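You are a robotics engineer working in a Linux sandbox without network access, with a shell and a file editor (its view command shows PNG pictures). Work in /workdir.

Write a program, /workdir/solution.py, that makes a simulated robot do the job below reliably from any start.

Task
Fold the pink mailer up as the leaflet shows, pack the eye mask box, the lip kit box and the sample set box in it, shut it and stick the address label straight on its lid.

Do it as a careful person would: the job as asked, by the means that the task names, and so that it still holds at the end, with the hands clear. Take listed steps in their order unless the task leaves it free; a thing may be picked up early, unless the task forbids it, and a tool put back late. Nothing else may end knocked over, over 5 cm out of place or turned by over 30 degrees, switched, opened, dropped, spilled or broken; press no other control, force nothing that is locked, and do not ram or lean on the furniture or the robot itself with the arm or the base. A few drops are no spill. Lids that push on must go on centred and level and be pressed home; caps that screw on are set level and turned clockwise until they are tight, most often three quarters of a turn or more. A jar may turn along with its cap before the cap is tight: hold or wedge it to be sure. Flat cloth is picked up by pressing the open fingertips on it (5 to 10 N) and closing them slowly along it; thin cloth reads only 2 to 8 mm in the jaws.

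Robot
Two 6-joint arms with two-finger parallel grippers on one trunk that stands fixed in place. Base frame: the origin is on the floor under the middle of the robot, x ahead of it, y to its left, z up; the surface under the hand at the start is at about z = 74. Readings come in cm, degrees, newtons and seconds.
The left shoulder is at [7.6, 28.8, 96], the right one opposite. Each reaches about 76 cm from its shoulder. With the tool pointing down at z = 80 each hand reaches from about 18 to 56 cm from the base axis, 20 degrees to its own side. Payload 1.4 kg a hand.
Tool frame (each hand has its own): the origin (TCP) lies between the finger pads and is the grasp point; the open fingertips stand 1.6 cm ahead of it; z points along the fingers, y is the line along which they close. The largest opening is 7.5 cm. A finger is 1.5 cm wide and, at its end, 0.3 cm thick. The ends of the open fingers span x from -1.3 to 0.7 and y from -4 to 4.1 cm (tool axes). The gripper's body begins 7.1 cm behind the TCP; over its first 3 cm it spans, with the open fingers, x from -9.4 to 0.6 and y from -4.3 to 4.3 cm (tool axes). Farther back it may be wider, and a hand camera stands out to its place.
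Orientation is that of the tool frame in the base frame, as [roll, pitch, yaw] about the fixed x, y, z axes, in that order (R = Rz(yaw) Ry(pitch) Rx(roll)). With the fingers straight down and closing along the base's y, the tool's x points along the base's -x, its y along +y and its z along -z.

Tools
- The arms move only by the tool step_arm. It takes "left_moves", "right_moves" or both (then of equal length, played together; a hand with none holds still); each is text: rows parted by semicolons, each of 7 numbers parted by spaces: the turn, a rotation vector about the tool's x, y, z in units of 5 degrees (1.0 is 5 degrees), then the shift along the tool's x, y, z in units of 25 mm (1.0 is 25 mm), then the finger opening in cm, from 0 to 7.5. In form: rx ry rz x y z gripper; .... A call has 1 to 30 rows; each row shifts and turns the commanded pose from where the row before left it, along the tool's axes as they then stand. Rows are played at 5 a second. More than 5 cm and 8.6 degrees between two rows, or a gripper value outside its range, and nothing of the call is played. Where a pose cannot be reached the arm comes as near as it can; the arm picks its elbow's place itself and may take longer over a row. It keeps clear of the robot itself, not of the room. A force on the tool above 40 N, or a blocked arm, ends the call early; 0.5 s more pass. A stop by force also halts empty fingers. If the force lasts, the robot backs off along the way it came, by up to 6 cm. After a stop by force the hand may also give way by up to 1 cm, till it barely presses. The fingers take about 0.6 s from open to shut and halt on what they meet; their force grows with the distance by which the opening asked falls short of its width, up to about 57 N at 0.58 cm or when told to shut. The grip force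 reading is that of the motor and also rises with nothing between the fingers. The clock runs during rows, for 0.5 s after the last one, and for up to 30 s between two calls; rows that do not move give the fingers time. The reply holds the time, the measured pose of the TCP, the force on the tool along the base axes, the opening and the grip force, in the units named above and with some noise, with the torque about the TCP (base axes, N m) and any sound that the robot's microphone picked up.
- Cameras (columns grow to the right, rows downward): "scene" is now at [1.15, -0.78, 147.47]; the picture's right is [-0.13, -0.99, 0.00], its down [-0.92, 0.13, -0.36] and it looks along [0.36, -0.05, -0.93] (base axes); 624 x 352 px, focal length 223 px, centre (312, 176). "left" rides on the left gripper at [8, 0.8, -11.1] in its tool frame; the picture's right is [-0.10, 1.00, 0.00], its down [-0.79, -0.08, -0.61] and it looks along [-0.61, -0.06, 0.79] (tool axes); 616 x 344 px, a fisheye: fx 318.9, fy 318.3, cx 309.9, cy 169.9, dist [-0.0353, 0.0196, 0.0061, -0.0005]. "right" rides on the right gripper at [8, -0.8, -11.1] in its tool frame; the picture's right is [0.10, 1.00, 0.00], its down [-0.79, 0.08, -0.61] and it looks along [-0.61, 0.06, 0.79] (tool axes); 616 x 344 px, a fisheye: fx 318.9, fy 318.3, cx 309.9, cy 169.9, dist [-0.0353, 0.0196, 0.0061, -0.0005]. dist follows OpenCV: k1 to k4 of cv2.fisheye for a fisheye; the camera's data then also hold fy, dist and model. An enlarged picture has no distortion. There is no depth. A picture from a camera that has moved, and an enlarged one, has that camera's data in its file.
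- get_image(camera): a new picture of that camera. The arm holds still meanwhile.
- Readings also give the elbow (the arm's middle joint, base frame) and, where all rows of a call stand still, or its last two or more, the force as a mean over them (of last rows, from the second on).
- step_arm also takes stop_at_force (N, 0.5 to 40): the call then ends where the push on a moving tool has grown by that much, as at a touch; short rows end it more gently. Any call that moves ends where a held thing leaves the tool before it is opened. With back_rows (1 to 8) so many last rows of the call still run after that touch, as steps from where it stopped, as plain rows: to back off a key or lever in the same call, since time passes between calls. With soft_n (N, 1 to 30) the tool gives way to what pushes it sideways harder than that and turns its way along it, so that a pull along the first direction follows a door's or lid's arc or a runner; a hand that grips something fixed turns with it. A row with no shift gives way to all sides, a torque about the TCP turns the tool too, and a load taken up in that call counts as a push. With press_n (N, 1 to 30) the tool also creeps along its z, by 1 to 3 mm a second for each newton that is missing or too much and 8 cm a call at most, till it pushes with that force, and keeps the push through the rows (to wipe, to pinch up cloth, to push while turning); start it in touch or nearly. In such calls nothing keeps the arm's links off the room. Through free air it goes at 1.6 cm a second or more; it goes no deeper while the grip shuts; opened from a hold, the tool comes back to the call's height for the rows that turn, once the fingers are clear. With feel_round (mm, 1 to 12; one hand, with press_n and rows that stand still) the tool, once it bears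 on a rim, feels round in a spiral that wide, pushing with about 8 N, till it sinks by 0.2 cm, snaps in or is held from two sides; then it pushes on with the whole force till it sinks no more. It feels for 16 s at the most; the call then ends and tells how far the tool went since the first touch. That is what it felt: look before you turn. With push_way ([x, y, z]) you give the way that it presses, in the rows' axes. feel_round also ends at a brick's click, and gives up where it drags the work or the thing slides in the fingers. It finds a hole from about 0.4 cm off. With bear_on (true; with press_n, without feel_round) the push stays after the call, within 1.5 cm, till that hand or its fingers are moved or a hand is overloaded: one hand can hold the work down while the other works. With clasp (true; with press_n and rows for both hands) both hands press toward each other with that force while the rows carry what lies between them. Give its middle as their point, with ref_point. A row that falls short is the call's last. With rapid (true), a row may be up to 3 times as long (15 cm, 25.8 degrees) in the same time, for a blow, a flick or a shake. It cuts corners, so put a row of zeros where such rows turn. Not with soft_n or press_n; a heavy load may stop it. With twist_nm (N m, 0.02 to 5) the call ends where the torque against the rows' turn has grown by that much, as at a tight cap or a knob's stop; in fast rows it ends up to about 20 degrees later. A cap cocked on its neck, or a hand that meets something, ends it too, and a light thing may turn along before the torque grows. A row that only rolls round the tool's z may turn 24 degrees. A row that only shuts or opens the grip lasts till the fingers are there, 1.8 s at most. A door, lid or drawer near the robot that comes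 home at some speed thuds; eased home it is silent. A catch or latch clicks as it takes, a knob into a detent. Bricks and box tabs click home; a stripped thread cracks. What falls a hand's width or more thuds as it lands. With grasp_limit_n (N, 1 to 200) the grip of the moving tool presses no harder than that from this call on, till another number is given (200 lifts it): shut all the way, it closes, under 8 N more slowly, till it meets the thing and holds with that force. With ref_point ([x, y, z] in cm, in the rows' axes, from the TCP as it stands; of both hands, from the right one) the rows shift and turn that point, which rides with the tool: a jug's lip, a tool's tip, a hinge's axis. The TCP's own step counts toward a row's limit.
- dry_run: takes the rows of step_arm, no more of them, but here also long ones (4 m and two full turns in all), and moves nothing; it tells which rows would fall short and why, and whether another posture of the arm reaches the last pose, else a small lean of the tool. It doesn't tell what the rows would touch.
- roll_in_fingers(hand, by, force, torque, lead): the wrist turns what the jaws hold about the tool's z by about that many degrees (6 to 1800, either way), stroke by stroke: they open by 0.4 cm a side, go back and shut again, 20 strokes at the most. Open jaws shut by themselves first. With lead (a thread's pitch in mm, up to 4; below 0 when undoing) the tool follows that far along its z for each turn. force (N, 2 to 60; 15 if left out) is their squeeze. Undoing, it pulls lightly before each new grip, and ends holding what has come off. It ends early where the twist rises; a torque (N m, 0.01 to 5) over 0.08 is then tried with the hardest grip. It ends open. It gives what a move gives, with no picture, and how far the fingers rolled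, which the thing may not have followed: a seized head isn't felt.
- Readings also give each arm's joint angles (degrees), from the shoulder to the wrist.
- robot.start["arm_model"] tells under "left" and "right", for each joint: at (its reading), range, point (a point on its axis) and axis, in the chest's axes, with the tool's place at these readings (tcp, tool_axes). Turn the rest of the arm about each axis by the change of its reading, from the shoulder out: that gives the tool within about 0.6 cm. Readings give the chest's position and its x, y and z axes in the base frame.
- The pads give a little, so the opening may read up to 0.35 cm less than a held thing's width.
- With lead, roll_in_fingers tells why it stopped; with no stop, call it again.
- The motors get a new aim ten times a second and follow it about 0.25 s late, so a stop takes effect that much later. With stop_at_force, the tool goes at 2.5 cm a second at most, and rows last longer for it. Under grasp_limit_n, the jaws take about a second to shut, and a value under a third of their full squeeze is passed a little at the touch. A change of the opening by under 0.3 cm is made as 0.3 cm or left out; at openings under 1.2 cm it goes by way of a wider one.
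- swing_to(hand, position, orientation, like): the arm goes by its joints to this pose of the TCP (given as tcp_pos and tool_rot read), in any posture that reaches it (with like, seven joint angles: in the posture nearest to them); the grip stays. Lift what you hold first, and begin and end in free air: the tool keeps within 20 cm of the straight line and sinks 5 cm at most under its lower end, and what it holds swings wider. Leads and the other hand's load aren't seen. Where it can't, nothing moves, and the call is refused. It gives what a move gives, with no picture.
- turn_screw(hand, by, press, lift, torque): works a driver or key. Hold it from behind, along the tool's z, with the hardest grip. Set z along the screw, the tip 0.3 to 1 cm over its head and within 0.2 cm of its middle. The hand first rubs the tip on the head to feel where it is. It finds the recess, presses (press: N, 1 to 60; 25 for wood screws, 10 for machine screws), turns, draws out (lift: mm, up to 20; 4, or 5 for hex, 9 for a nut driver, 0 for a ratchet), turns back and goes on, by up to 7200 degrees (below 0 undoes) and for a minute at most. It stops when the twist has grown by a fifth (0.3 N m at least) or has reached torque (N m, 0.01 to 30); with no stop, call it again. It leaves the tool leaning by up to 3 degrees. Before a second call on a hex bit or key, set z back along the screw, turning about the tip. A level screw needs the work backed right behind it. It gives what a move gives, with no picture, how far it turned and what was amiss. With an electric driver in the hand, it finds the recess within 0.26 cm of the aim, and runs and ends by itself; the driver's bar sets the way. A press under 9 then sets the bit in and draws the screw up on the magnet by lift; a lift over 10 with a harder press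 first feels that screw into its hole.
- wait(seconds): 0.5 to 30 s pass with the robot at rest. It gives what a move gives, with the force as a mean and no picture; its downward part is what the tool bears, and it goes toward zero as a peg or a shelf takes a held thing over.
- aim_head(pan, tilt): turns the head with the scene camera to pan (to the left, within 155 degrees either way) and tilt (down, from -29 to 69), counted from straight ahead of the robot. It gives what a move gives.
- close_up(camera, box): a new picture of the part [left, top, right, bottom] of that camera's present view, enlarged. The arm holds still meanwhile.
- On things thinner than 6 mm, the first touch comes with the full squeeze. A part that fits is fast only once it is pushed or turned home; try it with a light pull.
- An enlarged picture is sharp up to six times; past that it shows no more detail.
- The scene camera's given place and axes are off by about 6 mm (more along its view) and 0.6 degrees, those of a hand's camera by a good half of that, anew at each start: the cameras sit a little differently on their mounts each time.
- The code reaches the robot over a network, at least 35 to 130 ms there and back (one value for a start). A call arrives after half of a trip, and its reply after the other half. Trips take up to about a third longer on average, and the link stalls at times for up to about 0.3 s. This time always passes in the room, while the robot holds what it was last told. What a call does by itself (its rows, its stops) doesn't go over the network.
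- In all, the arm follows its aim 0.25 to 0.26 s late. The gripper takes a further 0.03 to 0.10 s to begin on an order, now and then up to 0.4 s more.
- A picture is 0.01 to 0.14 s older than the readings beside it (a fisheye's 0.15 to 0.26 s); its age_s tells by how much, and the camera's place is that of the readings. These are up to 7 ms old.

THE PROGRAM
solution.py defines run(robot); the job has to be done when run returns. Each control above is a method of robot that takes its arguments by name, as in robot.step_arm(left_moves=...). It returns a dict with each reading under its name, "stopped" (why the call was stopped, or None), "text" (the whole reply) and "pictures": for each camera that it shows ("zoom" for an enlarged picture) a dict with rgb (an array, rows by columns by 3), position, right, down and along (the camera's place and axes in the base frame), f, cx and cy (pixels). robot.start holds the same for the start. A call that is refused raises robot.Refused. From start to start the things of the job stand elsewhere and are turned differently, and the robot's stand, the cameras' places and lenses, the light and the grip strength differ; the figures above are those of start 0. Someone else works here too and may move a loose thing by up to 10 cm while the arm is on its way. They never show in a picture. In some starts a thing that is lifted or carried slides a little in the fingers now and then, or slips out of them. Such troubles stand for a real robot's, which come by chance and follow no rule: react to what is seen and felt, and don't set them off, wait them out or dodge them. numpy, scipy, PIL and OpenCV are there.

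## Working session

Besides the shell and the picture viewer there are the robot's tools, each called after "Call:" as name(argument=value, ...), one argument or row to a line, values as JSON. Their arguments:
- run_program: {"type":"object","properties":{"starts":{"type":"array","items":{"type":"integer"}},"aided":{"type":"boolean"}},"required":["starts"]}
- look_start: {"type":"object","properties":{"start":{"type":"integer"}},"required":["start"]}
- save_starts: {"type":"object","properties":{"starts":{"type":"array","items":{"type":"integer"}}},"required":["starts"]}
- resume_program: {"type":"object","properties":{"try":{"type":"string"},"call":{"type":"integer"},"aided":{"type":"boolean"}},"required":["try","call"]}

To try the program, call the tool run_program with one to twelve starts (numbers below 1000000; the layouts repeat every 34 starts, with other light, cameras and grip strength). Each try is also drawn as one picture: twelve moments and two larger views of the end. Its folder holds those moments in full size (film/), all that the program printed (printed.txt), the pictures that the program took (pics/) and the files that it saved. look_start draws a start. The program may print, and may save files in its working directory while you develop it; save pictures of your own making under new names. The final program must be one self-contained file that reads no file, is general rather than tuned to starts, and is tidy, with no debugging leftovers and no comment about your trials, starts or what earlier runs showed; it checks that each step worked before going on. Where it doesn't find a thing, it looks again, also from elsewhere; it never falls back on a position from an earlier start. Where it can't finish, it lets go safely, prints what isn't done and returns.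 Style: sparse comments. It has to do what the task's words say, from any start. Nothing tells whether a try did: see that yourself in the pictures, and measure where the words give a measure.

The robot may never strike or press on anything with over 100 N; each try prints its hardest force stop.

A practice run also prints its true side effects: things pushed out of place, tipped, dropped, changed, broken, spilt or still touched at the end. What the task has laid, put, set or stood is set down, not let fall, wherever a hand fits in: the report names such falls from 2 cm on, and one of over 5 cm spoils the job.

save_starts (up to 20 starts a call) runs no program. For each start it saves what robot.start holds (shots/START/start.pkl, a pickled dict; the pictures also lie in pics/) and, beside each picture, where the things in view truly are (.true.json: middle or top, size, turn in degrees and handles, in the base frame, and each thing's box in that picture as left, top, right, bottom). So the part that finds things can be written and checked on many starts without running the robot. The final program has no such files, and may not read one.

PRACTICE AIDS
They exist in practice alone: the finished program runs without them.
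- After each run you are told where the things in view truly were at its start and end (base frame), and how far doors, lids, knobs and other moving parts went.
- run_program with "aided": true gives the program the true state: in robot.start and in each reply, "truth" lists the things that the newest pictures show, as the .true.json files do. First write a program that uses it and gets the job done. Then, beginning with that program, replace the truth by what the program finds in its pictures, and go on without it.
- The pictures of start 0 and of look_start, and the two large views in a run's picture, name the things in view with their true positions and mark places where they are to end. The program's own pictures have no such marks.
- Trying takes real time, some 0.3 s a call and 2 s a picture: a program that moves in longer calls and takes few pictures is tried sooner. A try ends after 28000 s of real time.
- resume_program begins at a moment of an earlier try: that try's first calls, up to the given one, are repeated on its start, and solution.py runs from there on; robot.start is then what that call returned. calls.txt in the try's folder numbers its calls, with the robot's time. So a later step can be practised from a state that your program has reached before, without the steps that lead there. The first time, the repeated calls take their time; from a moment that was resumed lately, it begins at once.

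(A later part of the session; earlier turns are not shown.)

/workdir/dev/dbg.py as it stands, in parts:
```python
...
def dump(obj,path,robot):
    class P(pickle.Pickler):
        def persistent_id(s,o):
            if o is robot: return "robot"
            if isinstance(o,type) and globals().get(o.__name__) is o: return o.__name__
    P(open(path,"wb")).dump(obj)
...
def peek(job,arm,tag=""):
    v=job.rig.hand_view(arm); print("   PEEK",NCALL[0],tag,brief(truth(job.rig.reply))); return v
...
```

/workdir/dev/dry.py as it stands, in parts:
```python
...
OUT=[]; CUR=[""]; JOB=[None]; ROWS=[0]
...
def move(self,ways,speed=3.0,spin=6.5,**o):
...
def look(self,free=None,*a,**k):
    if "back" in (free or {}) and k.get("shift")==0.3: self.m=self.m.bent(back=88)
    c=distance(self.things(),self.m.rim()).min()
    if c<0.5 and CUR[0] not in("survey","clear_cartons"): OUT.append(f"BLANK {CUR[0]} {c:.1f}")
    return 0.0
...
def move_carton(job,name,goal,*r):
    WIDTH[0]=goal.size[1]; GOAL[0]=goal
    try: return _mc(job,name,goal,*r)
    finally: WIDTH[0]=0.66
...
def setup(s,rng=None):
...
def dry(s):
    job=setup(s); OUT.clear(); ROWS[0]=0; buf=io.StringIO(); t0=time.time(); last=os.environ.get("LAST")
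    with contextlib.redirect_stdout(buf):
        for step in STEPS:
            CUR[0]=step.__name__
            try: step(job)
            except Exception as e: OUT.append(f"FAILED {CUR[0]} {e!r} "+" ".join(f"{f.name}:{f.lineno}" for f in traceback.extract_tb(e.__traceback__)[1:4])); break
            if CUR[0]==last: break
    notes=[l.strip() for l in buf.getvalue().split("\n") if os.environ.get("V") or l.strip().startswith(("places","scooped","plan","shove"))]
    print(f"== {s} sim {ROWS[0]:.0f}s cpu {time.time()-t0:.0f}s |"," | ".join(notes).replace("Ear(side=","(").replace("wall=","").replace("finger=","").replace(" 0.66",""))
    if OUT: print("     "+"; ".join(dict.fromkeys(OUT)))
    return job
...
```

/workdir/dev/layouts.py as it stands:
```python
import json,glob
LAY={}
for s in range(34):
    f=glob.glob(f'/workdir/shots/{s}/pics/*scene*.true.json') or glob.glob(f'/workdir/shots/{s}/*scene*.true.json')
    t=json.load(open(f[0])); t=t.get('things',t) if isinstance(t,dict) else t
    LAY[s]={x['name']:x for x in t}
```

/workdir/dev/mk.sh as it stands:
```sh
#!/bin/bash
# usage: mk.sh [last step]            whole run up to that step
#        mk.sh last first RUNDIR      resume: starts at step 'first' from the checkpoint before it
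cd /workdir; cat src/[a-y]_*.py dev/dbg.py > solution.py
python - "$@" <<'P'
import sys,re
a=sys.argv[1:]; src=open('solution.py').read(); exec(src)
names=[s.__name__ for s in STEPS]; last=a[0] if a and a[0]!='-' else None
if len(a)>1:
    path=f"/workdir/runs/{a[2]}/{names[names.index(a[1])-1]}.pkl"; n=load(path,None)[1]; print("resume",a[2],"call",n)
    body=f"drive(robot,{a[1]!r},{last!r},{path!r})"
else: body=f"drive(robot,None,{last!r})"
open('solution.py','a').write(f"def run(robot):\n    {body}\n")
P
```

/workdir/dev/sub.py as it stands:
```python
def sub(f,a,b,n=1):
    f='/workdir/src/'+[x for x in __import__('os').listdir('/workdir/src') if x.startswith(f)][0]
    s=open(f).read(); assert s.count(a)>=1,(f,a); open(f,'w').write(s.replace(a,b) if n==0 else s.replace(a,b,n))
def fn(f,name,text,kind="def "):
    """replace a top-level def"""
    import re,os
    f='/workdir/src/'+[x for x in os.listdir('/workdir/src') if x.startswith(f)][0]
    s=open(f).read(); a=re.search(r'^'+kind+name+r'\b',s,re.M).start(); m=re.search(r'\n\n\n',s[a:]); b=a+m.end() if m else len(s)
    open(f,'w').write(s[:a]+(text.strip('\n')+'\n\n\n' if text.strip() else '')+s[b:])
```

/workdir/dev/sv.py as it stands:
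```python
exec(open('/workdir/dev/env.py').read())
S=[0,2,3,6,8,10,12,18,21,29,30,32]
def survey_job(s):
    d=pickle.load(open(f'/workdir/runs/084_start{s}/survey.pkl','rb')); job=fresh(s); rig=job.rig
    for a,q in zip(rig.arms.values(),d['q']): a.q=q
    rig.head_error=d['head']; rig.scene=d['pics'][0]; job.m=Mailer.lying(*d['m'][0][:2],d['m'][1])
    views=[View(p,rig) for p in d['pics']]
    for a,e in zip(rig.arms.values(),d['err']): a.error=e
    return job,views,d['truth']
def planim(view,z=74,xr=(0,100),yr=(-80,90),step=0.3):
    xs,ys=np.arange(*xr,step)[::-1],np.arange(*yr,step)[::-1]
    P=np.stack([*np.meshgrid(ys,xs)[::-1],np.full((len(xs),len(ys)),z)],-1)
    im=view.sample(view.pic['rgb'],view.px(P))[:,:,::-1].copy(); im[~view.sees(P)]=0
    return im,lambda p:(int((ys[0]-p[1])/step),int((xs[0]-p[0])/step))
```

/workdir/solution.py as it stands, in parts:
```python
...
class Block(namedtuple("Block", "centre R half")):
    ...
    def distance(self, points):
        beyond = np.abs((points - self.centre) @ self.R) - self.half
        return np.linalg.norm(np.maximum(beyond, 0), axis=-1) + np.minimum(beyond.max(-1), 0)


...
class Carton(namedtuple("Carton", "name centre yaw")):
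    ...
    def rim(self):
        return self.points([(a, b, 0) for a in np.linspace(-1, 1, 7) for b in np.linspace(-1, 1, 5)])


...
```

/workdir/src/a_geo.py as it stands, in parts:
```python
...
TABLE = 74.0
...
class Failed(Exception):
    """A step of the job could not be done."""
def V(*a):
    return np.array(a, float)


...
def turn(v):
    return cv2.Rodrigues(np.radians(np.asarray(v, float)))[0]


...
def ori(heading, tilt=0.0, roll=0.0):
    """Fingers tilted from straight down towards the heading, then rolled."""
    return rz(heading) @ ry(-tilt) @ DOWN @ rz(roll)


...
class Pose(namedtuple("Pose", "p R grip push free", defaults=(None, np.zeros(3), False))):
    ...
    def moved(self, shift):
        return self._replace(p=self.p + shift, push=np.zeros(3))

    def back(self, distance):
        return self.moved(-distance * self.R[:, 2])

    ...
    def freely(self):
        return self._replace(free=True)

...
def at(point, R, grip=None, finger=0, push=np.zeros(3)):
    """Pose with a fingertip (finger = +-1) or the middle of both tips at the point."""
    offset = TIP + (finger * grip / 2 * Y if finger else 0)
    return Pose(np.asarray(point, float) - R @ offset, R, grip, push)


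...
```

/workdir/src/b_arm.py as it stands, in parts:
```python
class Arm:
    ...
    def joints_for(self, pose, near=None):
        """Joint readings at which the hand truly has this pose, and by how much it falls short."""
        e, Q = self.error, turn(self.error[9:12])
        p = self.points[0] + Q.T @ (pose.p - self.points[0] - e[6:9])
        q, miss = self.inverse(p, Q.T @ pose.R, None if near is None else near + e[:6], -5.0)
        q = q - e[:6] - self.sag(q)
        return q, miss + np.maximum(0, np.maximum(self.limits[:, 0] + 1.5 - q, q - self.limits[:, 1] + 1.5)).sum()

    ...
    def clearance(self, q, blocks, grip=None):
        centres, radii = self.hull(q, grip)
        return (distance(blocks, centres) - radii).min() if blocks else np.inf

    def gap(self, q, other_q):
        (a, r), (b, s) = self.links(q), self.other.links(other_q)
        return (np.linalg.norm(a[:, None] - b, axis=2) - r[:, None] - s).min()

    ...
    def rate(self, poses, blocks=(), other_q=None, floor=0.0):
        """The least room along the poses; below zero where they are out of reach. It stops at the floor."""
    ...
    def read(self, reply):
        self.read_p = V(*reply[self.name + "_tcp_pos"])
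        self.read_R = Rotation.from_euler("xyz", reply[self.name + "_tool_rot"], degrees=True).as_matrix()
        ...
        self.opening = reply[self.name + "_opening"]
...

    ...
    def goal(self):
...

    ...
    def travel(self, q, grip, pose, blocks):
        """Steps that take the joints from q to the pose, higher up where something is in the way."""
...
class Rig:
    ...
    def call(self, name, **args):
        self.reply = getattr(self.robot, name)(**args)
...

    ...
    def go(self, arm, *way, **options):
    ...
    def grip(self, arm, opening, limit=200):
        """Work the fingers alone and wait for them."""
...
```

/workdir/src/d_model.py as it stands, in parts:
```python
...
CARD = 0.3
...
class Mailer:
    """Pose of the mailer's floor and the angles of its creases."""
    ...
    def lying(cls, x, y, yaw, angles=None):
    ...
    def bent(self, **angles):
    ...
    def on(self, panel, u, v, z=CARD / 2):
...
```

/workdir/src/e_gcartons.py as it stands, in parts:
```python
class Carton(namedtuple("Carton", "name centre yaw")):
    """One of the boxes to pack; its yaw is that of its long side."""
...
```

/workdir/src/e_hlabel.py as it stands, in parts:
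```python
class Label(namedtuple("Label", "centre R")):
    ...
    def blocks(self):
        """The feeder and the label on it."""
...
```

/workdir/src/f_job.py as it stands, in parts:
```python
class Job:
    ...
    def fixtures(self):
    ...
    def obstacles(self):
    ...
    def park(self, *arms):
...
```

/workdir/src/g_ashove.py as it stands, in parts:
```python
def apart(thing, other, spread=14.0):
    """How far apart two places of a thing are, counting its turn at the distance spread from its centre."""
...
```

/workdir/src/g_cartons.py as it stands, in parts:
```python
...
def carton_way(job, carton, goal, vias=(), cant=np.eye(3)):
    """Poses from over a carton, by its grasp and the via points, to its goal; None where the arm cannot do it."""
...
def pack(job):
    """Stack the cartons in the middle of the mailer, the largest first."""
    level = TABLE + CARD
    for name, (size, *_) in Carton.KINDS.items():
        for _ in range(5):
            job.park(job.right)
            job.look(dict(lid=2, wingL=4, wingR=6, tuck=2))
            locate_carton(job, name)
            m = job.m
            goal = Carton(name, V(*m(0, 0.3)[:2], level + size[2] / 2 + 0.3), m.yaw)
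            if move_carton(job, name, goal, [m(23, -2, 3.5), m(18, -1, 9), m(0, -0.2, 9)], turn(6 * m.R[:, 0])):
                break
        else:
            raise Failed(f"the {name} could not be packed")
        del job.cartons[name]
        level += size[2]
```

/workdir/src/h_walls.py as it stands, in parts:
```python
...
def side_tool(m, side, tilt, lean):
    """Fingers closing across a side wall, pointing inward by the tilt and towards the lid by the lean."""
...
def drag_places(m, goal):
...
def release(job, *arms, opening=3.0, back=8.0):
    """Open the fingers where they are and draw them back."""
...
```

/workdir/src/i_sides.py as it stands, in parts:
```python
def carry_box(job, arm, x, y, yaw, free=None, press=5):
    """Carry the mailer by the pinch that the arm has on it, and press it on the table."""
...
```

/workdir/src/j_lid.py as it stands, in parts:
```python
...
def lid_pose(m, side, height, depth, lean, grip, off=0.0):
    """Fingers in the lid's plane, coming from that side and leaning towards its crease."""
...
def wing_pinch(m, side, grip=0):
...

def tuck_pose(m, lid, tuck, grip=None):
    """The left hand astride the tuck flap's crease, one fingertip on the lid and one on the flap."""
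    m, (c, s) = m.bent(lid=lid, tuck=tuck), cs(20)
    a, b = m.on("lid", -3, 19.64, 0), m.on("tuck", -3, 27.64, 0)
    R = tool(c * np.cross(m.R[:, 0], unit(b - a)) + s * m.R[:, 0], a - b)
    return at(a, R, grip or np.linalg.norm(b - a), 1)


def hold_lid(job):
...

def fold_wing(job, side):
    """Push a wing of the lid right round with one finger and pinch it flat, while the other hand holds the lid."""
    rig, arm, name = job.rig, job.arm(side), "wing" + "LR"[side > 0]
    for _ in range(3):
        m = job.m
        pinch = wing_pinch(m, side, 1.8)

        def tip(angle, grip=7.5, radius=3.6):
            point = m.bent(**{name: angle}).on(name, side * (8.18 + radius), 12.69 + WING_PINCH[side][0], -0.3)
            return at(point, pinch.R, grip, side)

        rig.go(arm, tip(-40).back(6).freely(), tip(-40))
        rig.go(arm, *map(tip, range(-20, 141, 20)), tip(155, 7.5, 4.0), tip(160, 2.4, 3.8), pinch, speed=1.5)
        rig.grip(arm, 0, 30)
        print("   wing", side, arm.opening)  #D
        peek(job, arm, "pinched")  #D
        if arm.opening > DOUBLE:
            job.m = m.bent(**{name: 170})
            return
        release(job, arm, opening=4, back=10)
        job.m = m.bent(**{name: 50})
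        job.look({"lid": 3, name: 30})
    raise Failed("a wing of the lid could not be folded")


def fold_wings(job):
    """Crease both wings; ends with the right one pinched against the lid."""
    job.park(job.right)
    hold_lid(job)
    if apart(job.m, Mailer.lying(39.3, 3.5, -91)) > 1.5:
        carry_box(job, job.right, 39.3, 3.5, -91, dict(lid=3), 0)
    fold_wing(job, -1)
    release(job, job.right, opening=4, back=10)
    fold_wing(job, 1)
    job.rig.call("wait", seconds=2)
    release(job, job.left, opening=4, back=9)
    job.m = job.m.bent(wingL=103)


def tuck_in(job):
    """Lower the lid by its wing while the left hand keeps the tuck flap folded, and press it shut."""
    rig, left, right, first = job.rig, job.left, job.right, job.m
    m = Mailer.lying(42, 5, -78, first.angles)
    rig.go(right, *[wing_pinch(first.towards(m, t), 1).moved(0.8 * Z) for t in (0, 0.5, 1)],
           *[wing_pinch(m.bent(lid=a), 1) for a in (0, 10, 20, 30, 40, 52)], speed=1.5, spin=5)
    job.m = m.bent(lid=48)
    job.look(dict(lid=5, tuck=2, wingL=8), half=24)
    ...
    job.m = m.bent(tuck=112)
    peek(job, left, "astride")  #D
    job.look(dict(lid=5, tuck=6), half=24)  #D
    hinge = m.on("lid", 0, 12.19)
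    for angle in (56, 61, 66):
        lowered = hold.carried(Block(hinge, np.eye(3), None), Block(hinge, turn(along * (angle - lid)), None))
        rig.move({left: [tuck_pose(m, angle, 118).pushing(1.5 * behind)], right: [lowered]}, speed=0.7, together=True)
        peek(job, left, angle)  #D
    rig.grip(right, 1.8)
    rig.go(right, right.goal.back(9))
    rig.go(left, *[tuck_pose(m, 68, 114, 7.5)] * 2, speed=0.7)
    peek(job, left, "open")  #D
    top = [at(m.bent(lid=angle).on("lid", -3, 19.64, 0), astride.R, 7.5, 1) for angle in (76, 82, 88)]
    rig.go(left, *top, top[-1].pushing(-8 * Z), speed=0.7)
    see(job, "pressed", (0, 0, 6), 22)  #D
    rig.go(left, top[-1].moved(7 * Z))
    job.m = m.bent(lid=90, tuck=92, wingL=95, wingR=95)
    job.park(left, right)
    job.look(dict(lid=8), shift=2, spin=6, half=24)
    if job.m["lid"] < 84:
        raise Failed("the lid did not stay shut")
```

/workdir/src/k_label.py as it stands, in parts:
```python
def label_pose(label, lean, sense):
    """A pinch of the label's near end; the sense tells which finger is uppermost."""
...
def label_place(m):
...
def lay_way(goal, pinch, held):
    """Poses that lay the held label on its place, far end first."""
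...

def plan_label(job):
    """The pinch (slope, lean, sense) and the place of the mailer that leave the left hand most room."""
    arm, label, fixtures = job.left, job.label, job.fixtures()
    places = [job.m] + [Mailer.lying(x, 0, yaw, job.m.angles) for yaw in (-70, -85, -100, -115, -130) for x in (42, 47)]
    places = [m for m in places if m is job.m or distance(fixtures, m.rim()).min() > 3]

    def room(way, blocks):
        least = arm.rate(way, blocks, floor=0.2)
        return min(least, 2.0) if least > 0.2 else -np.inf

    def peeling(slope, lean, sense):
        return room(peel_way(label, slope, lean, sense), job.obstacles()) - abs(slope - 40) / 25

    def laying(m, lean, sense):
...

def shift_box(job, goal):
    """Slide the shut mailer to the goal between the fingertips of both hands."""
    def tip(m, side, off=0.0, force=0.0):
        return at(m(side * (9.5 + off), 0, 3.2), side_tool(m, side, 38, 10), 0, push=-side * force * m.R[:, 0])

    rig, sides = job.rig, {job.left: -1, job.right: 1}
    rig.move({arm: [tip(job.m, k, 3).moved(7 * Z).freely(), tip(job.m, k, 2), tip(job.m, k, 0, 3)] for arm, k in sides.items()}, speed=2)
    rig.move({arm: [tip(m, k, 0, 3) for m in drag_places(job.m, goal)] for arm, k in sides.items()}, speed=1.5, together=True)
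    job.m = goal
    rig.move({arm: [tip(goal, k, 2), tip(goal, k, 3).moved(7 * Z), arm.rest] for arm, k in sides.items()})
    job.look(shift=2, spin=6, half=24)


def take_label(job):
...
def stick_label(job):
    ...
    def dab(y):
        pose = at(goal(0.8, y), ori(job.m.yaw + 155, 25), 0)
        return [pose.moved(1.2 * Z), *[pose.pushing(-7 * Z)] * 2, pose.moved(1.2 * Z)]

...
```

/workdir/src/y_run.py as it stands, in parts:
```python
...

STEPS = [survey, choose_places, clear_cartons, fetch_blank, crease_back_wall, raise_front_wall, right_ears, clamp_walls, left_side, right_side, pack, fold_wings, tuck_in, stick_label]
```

```bash
cd /workdir && cat > dev/t.py <<'E'
exec(open('/workdir/dev/dry.py').read().split('if __name__')[0])
os.environ['LAST']='right_side'
job=dry(12); m=job.m; R=job.right; L=job.left
dump(job,'/tmp/j12.pkl',job.rig.robot)
name="eye mask box"; goal = Carton(name, V(*m(0, 0.3)[:2], TABLE+CARD+1.1), m.yaw)
for name in Carton.KINDS:
    way=carton_way(job,job.cartons[name],goal,[m(23, -2, 3.5), m(18, -1, 9), m(0, -0.2, 9)], turn(6 * m.R[:, 0]))
    p=way[-2]; q=R.joints_for(p)[0]; print(name,m.R.T@p.R,q,[ (n,round(R.clearance(q,m.blocks(n),6.8),1)) for n in ("lid","tuck","wingR","wingL","back")])
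    path=R.travel(q,6.8,R.rest,job.obstacles()); print([round(R.clearance(s[0],m.blocks(),s[1]),1) for s in path])
m2=Mailer.lying(42,5,-78,m.angles)
for a in (52,60,66,70):
    print(a,[ (R.joints_for(wing_pinch(m2.bent(lid=a),1).back(b))[0].round(),round(R.joints_for(wing_pinch(m2.bent(lid=a),1).back(b))[1],1)) for b in (0,4,9)])
for x,y,yaw in ((39.3,3.5,-91),(39.3,0,-91),(39.3,-3,-91),(39.3,-3,-86),(38,3.5,-86),(39.3,0,-86),(39.3,3.5,-82),(39.3,0,-82)):
    b=Mailer.lying(x,y,yaw,m.angles); out=[]
    for side in (-1,1):
        pinch=wing_pinch(b,side,1.8); nm="wing"+"LR"[side>0]
        def tip(a): return at(b.bent(**{nm: a}).on(nm, side * (8.18 + 3.6), 12.69 + WING_PINCH[side][0], -0.3), pinch.R, 7.5, side)
        arm=job.arm(side); out+=[arm.rate([tip(-40).back(k)],floor=-99) for k in (6,3,0)]+[arm.rate([tip(90),tip(150),pinch],floor=-99)]+[arm.rate([tip(-40).back(k)],job.fixtures(),floor=-99) for k in (6,3)]
    w=lid_pose(b, 1, 7, 2.6, 30, 5, -0.3)
    print(x,y,yaw,np.round(out,1),round(R.rate([w.back(11),w]),1))
E
python dev/t.py | cut -c1-330
```

```text
== 12 sim 310s cpu 9s | places [0. 0.] -6 | scooped 0
     ROOM push_ear:219 l 0.6; GAP roll_side:49 0.3; GAP roll_side:51 0.3
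eye mask box [[ 0.99 -0.    0.14]
 [-0.01 -0.99  0.1 ]
 [ 0.14 -0.1  -0.98]] [ 52.03  64.4   37.21  80.41  99.67 -35.31] [('lid', np.float64(1.2)), ('tuck', np.float64(3.1)), ('wingR', np.float64(8.2)), ('wingL', np.float64(3.1)), ('back', np.float64(3.8))]
[np.float64(-0.2), np.float64(-1.1), np.float64(-1.7), np.float64(-1.6), np.float64(-1.4), np.float64(-0.5), np.float64(1.3), np.float64(3.8), np.float64(6.6), np.float64(9.3), np.float64(12.1), np.float64(15.0), np.float64(18.0), np.float64(21.0), np.float64(24.0), np.float64(27.0), np.float64(29.9), np.float64(32.8), np.float6
lip kit box [[ 0.99 -0.    0.14]
 [-0.01 -0.99  0.1 ]
 [ 0.14 -0.1  -0.98]] [ 52.03  64.4   37.21  80.41  99.67 -35.31] [('lid', np.float64(1.2)), ('tuck', np.float64(3.1)), ('wingR', np.float64(8.2)), ('wingL', np.float64(3.1)), ('back', np.float64(3.8))]
[np.float64(-0.2), np.float64(-1.1), np.float64(-1.7), np.float64(-1.6), np.float64(-1.4), np.float64(-0.5), np.float64(1.3), np.float64(3.8), np.float64(6.6), np.float64(9.3), np.float64(12.1), np.float64(15.0), np.float64(18.0), np.float64(21.0), np.float64(24.0), np.float64(27.0), np.float64(29.9), np.float64(32.8), np.float6
sample set box [[ 1.   -0.   -0.09]
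 [ 0.01 -0.99  0.1 ]
 [-0.09 -0.1  -0.99]] [ 49.23  47.8   66.08  57.47  91.64 -39.15] [('lid', np.float64(1.3)), ('tuck', np.float64(3.2)), ('wingR', np.float64(7.2)), ('wingL', np.float64(4.1)), ('back', np.float64(3.8))]
[np.float64(1.4), np.float64(1.7), np.float64(2.1), np.float64(0.4), np.float64(-0.5), np.float64(1.0), np.float64(3.1), np.float64(5.5), np.float64(7.9), np.float64(9.8), np.float64(12.0), np.float64(14.3), np.float64(16.6), np.float64(18.8), np.float64(21.0), np.float64(23.1), np.float64(25.2), np.float64(27.2), np.float64(29.
52 [(array([ 18.,  45., 122., -51.,  17., -76.]), np.float64(0.0)), (array([ 13.,  42., 122., -36.,  12., -88.]), np.float64(0.0)), (array([   5.,   40.,  113.,   10.,    8., -123.]), np.float64(6.9))]
60 [(array([ 19.,  49., 124., -63.,  18., -79.]), np.float64(0.0)), (array([ 13.,  45., 126., -51.,  12., -89.]), np.float64(0.0)), (array([   5.,   41.,  120.,   -7.,    7., -123.]), np.float64(6.6))]
66 [(array([ 19.,  52., 125., -71.,  18., -81.]), np.float64(0.0)), (array([ 13.,  48., 128., -62.,  12., -89.]), np.float64(0.0)), (array([   5.,   43.,  124.,  -21.,    6., -121.]), np.float64(4.5))]
70 [(array([ 19.,  54., 125., -76.,  18., -82.]), np.float64(0.0)), (array([ 13.,  51., 128., -69.,  12., -89.]), np.float64(0.0)), (array([   5.,   45.,  126.,  -31.,    6., -119.]), np.float64(2.3))]
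39.3 3.5 -91 [ 1.6  5.1  8.5  9.4 -1.5 -2.1  3.3  3.5  4.   4.8  3.3  3.5] 9.5
39.3 0 -91 [ 4.8  8.2  9.4  9.7 -1.4 -1.1  3.5  3.3  3.4  3.9  3.5  3.3] 9.2
39.3 -3 -91 [  7.5   9.4   9.7  10.1  -0.6   1.9 -11.5   3.5   3.3   3.4 -11.5   3.5] 6.3
39.3 -3 -86 [  9.5   9.7  10.1  10.8   1.1   1.5 -21.8 -13.1   2.7   3.3 -21.8 -13.1] 2.5
38 3.5 -86 [6.6 9.3 9.4 9.7 2.  1.2 3.4 3.3 3.5 4.  3.4 3.3] 9.0
39.3 0 -86 [  9.3   9.5   9.7  10.2   1.    0.2 -13.5   2.3   3.3   3.4 -13.5   2.3] 5.2
39.3 3.5 -82 [  9.1   9.4   9.6  10.    2.8   1.9 -12.    1.7   3.3   3.4 -12.    1.7] 4.7
39.3 0 -82 [  9.4   9.7  10.   10.7   2.9   2.  -24.2 -11.8   1.4   3.3 -24.2 -11.8] 1.8
```

```bash
cd /workdir && python - <<'E'
exec(open('/workdir/dev/sub.py').read())
sub('g_cartons','''            if move_carton(job, name, goal, [m(23, -2, 3.5), m(18, -1, 9), m(0, -0.2, 9)], turn(6 * m.R[:, 0])):
                break
''','''            packed = move_carton(job, name, goal, [m(23, -2, 3.5), m(18, -1, 9), m(0, -0.2, 9)], turn(6 * m.R[:, 0]))
            job.rig.go(job.right, job.right.goal.moved(2 * Z - 5 * m.R[:, 1]))
            if packed:
                break
''')
sub('j_','''def tuck_pose(''','''def wing_way(m, side):
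    """Poses in which one finger pushes a wing right round, while the other passes behind the lid."""
    pinch, name = wing_pinch(m, side, 1.8), "wing" + "LR"[side > 0]

    def tip(angle, grip=7.5, radius=3.6):
        point = m.bent(**{name: angle}).on(name, side * (8.18 + radius), 12.69 + WING_PINCH[side][0], -0.3)
        return at(point, pinch.R, grip, side)

    return [tip(-40).back(5).freely(), *map(tip, range(-40, 141, 20)), tip(155, 7.5, 4.0), tip(160, 2.4, 3.8), pinch]


def tuck_pose(''')
fn('j_','fold_wing','''
def fold_wing(job, side):
    """Fold a wing of the lid and pinch it flat, while the other hand holds the lid."""
    rig, arm, name = job.rig, job.arm(side), "wing" + "LR"[side > 0]
    for _ in range(3):
        way = wing_way(job.m, side)
        rig.go(arm, *way[:2])
        rig.go(arm, *way[2:], speed=1.5)
        rig.grip(arm, 0, 30)
        print("   wing", side, arm.opening)  #D
        peek(job, arm, "pinched")  #D
        if arm.opening > DOUBLE:
            job.m = job.m.bent(**{name: 170})
            return
        release(job, arm, opening=4, back=8)
        job.m = job.m.bent(**{name: 50})
        job.look({"lid": 3, name: 30})
    raise Failed("a wing of the lid could not be folded")
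''')
fn('j_','fold_wings','''
def fold_wings(job):
    """Crease both wings; ends with the right one pinched against the lid."""
    def room(m):
        least = min(job.arm(side).rate(wing_way(m, side)[:3], job.fixtures()) for side in (-1, 1))
        return min(least, 2.5) - apart(m, job.m) / 10

    job.park(job.right)
    hold_lid(job)
    places = [Mailer.lying(x, y, yaw, job.m.angles) for x in (36, 37.5, 39) for y in (0, 2, 4) for yaw in (-91, -87, -83)]
    place = max([job.m, *places], key=room)
    print("   plan wings", place.t[:2], round(place.yaw), round(room(place), 1))  #D
    if place is not job.m:
        carry_box(job, job.right, *place.t[:2], place.yaw, dict(lid=3), 0)
    fold_wing(job, -1)
    release(job, job.right, opening=4, back=10)
    fold_wing(job, 1)
    job.rig.call("wait", seconds=2)
    release(job, job.left, opening=4, back=9)
    job.m = job.m.bent(wingL=103)
''')
sub('j_','''    rig.grip(right, 1.8)
    rig.go(right, right.goal.back(9))
''','''    job.m = m.bent(lid=66, tuck=112, wingR=110)
    rig.grip(right, 1.8)
    rig.go(right, right.goal.back(4.5), right.rest)
''')
sub('j_','job.park(left, right)\n    job.look(dict(lid=8)','job.park(left)\n    job.look(dict(lid=8)')
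s=open('/workdir/dev/dry.py').read()
s=s.replace('''    print(f"== {s} sim''','''    if os.environ.get("Q"):
        for o in dict.fromkeys(OUT): print(s,o)
        return job
    print(f"== {s} sim''')
open('/workdir/dev/dry.py','w').write(s)
open('/workdir/dev/dryall.sh','w').write('''#!/bin/bash
cd /workdir; export Q=1; python dev/dry.py $(seq 0 2 33) > /tmp/a.txt 2>&1 & python dev/dry.py $(seq 1 2 33) > /tmp/b.txt 2>&1; wait
cat /tmp/a.txt /tmp/b.txt | python -c "
import sys,re,collections
d=collections.defaultdict(dict)
for l in sys.stdin:
    m=re.match(r'(\\d+) (.*?)( -?\\d+\\.\\d)?( J\\d)?$',l.strip())
    if not m: print(l.strip()[:200]); continue
    k=m[2]+(m[4] or ''); v=float(m[3] or 0); d[k][int(m[1])]=min(v,d[k].get(int(m[1]),99))
for k,v in sorted(d.items()): print(k[:200],min(v.values()),sorted(v) if len(v)<9 else 'x%d'%len(v))
"
''')
E
chmod +x dev/dryall.sh; dev/dryall.sh
```

```text
GAP roll_side:49 0.2 x34
GAP roll_side:51 0.2 x34
GAP stick_label:141 0.1 [3, 4, 8, 15, 18, 23, 26, 33]
GAP stick_label:144 0.3 [3, 4, 8, 15, 18, 23, 26, 33]
GAP stick_label:145 -6.4 x21
HIT fold_wing:54 l leaflet 0.7 [5]
HIT fold_wings:74 r mailer 0.1 x19
HIT pack:115 r mailer 0.1 x30
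HIT shift_box:73 l leaflet -2.3 [5, 6, 28, 31]
HIT shift_box:75 l leaflet -2.7 [5, 6, 11, 28, 31]
HIT shove:49 l leaflet 0.5 [32]
RAKE eye mask box [ 25.1 -34.1] 0.0 [28]
RAKE lip kit box [ 61.9 -13.1] 0.0 [17]
RAKE sample set box [ 66.7 -17.3] 0.0 [2]
ROOM move_carton:79 r 0.2 [27]
ROOM push_ear:219 l 0.6 x34
ROOM push_ear:219 r 0.5 [4, 18]
ROOM take_label:100 l 0.3 [0]
ROOM take_label:102 l 0.4 [0]
ROOM take_label:98 l 0.6 [0]
```

```bash
cd /workdir && grep -n "rig.go\|rig.move" src/k_label.py | cut -c1-150 && cat > dev/t.py <<'E'
exec(open('/workdir/dev/dry.py').read().split('if __name__')[0])
A=dict(front=90,back=90,lid=90,tuck=92,wingL=95,wingR=95,outerL=90,outerR=90,topL=85,topR=85,innerL=95,innerR=95,earBL=90,earBR=90,earFL=90,earFR=90)
for s in (5,28):
    job=setup(s); job.cartons={}; L,R=job.left,job.right; print(s,job.leaflet[0].centre,job.table.centre+job.table.half)
    for pl in ((44.6,4.4,-86),(47,0,-100),(44,-3,-100),(44,-3,-115)):
        m=Mailer.lying(*pl,A); out=[]
        for tilt,lean in ((38,10),(38,30),(28,20),(28,35)):
            out.append([round(job.arm(k).rate([at(m(k*12.5,0,10),side_tool(m,k,tilt,lean)),at(m(k*9.5,0,3.2),side_tool(m,k,tilt,lean))],job.fixtures(),floor=-99),1) for k in (-1,1)])
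        print(pl,np.array(out).tolist())
for pl,lean,sense in (((44.6,4.4,-86),0,1),((44.6,4.4,-86),-12,1),((44.6,4.4,-86),24,-1),((47,0,-100),12,-1),((47,0,-115),0,-1)):
    m=Mailer.lying(*pl,A); goal=label_place(m); e=lay_way(goal,label_pose(job.label,lean,sense),job.label)[-1]
    U,W=m.R.T[:2]; qs=[L.joints_for(p)[0] for p in (e,e.moved(-2.5*W),e.moved(-4*W+4*Z-5*U))]; out={}
    for h in (155,180,200):
        for t,roll in ((25,0),(25,60),(25,-60),(35,0)):
            p=at(goal(0.8,1),ori(m.yaw+h,t,roll),0); q,miss=R.joints_for(p)
            out[h,t,roll]=[float(round(x,1)) for x in (R.rate([p],floor=-99),min(R.gap(q,ql) for ql in qs))]
    print(pl,lean,sense,out)
E
python dev/t.py
```

```text
72:    rig.move({arm: [tip(job.m, k, 3).moved(7 * Z).freely(), tip(job.m, k, 2), tip(job.m, k, 0, 3)] for arm, k in sides.items()}, speed=2)
73:    rig.move({arm: [tip(m, k, 0, 3) for m in drag_places(job.m, goal)] for arm, k in sides.items()}, speed=1.5, together=True)
75:    rig.move({arm: [tip(goal, k, 2), tip(goal, k, 3).moved(7 * Z), arm.rest] for arm, k in sides.items()})
90:            rig.go(arm, *[pose.freely()][k:], pose, pose)
98:            rig.go(arm, *way[1:6], speed=0.8)
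100:            rig.go(arm, *[way[6]] * 5, grasp_limit_n=20)
102:            rig.go(arm, *way[7:], speed=1)
107:        rig.go(arm, arm.goal.back(3).moved(4 * Z), arm.rest)
128:    rig.go(left, above.freely(), above, speed=2)
130:        rig.go(left, *[lay_way(goal, *carried)[1]] * 2, speed=1)
134:    rig.go(left, *lay_way(goal, *carried)[1:], speed=0.7)
141:    rig.go(right, over.moved(5 * Z + 3 * goal.R[:, 0]).freely(), over, press, speed=1.5)
144:    rig.go(left, left.goal.moved(-2.5 * goal.R[:, 1]), speed=0.6)
145:    rig.go(left, left.goal.moved(5 * Z - goal.R[:, 1]), left.rest)
146:    rig.go(right, over, *[pose for y in (2.1, 3.2, 4.2, 0, -1.1, -2.2, -3.2, -4.2) for pose in dab(y)], over.moved(6 * Z), right.rest)
5 [54.5 39.  87.3] [69.5 60.5 74. ]
(44.6, 4.4, -86) [[1.3, 7.2], [5.0, 7.2], [4.1, 8.4], [5.8, 7.4]]
(47, 0, -100) [[-2.3, 7.1], [-0.7, 7.1], [-0.5, 8.4], [1.4, 7.4]]
(44, -3, -100) [[0.7, 7.0], [2.4, 7.0], [3.2, 8.3], [4.8, 7.3]]
(44, -3, -115) [[-2.0, 6.9], [0.4, 6.8], [2.4, 8.2], [2.9, 6.9]]
28 [54.5 42.5 87.3] [69.5 64.  74. ]
(44.6, 4.4, -86) [[1.3, 7.2], [5.5, 7.2], [4.1, 8.4], [6.9, 7.4]]
(47, 0, -100) [[-1.5, 7.1], [1.0, 7.1], [1.7, 8.4], [3.2, 7.4]]
(44, -3, -100) [[2.8, 7.0], [4.9, 7.0], [5.6, 8.3], [7.1, 7.3]]
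(44, -3, -115) [[0.6, 6.9], [3.3, 6.8], [4.8, 8.2], [5.3, 6.9]]
(44.6, 4.4, -86) 0 1 {(155, 25, 0): [13.4, 3.6], (155, 25, 60): [12.4, -2.2], (155, 25, -60): [10.1, -0.5], (155, 35, 0): [11.7, 2.4], (180, 25, 0): [13.2, 3.8], (180, 25, 60): [10.9, 2.0], (180, 25, -60): [0.6, -0.4], (180, 35, 0): [11.8, 3.4], (200, 25, 0): [8.1, 3.9], (200, 25, 60): [-7.3, -0.4], (200, 25, -60): [-12.6, 0.4], (200, 35, 0): [9.1, 4.1]}
(44.6, 4.4, -86) -12 1 {(155, 25, 0): [13.4, 1.9], (155, 25, 60): [12.4, -2.4], (155, 25, -60): [10.1, -0.1], (155, 35, 0): [11.7, 1.6], (180, 25, 0): [13.2, 2.2], (180, 25, 60): [10.9, 0.5], (180, 25, -60): [0.6, -0.4], (180, 35, 0): [11.8, 3.1], (200, 25, 0): [8.1, 1.5], (200, 25, 60): [-7.3, -2.2], (200, 25, -60): [-12.6, 0.0], (200, 35, 0): [9.1, 2.8]}
(44.6, 4.4, -86) 24 -1 {(155, 25, 0): [13.4, 3.9], (155, 25, 60): [12.4, 4.4], (155, 25, -60): [10.1, 2.0], (155, 35, 0): [11.7, 3.7], (180, 25, 0): [13.2, 3.9], (180, 25, 60): [10.9, 4.5], (180, 25, -60): [0.6, 2.8], (180, 35, 0): [11.8, 4.0], (200, 25, 0): [8.1, 3.9], (200, 25, 60): [-7.3, 1.8], (200, 25, -60): [-12.6, 3.0], (200, 35, 0): [9.1, 4.1]}
(47, 0, -100) 12 -1 {(155, 25, 0): [13.3, 3.7], (155, 25, 60): [12.4, 3.1], (155, 25, -60): [12.3, 0.9], (155, 35, 0): [11.7, 3.5], (180, 25, 0): [13.3, 3.7], (180, 25, 60): [12.4, 4.4], (180, 25, -60): [3.9, 2.5], (180, 35, 0): [11.7, 3.7], (200, 25, 0): [11.5, 3.7], (200, 25, 60): [8.5, 4.4], (200, 25, -60): [-9.0, 2.9], (200, 35, 0): [11.9, 3.9]}
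(47, 0, -115) 0 -1 {(155, 25, 0): [13.3, 3.5], (155, 25, 60): [12.3, 2.3], (155, 25, -60): [12.3, 0.1], (155, 35, 0): [11.6, 3.3], (180, 25, 0): [13.3, 3.5], (180, 25, 60): [12.4, 4.2], (180, 25, -60): [9.8, 1.6], (180, 35, 0): [11.7, 3.6], (200, 25, 0): [13.3, 3.6], (200, 25, 60): [12.4, 4.3], (200, 25, -60): [2.1, 2.8], (200, 35, 0): [11.7, 3.7]}
```

```bash
cd /workdir && python - <<'E'
exec(open('/workdir/dev/sub.py').read())
fn('k_','shift_box','''
def shift_box(job, goal):
    """Slide the shut mailer to the goal between the fingertips of both hands."""
    def both(way, **options):
        job.rig.move({job.arm(side): way(side) for side in (-1, 1)}, **options)

    m = job.m
    both(lambda k: [clasp_pose(m, k, 3).moved(7 * Z).freely(), clasp_pose(m, k, 2), clasp_pose(m, k)], speed=2)
    both(lambda k: [clasp_pose(place, k) for place in drag_places(m, goal)], speed=1.5, together=True)
    job.m = goal
    both(lambda k: [clasp_pose(goal, k, 2), clasp_pose(goal, k, 3).moved(7 * Z), job.arm(k).rest])
    job.look(shift=2, spin=6, half=24)
''')
sub('k_','def plan_label(job):','''def clasp_pose(m, side, off=0.0):
    return at(m(side * (9.5 + off), 0, 3.2), side_tool(m, side, 28, 28), 0, push=-3 * side * (off == 0) * m.R[:, 0])


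def plan_label(job):''')
sub('k_','''    places = [job.m] + [Mailer.lying(x, 0, yaw, job.m.angles) for yaw in (-70, -85, -100, -115, -130) for x in (42, 47)]
    places = [m for m in places if m is job.m or distance(fixtures, m.rim()).min() > 3]
''','''    places = [Mailer.lying(x, y, yaw, job.m.angles) for yaw in (-70, -85, -100, -115, -130) for x, y in ((42, -2), (47, 0))]
    places = [job.m] + [m for m in places if arm.rate([clasp_pose(m, -1, 3).moved(7 * Z), clasp_pose(m, -1)], fixtures) > 2]
''')
sub('k_','ori(job.m.yaw + 155, 25)','ori(job.m.yaw + 178, 32)')
sub('k_','left.goal.moved(5 * Z - goal.R[:, 1]), left.rest)','left.goal.moved(goal.R @ V(-1, -1.5, 1.5)), left.goal.moved(goal.R @ V(-8, -3, 6)), left.rest)')
E
Q=1 python dev/dry.py 0 3 4 5 28 29 | grep -v "roll_side\|push_ear"; dev/mk.sh; wc -l solution.py
```

```text
0 HIT pack:115 r mailer 0.1
0 ROOM take_label:102 l 0.6
0 ROOM take_label:104 l 0.3
0 ROOM take_label:106 l 0.4
3 HIT pack:115 r mailer 0.1
4 HIT pack:115 r mailer 0.1
4 GAP stick_label:145 1.0
5 HIT pack:115 r mailer 0.1
5 HIT fold_wings:74 r mailer 0.1
5 HIT fold_wing:54 l leaflet 0.7
28 RAKE eye mask box [ 25.1 -34.1]
28 HIT pack:115 r mailer 0.1
28 HIT fold_wings:74 r mailer 0.1
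29 HIT pack:115 r mailer 0.1
2135 solution.py
```

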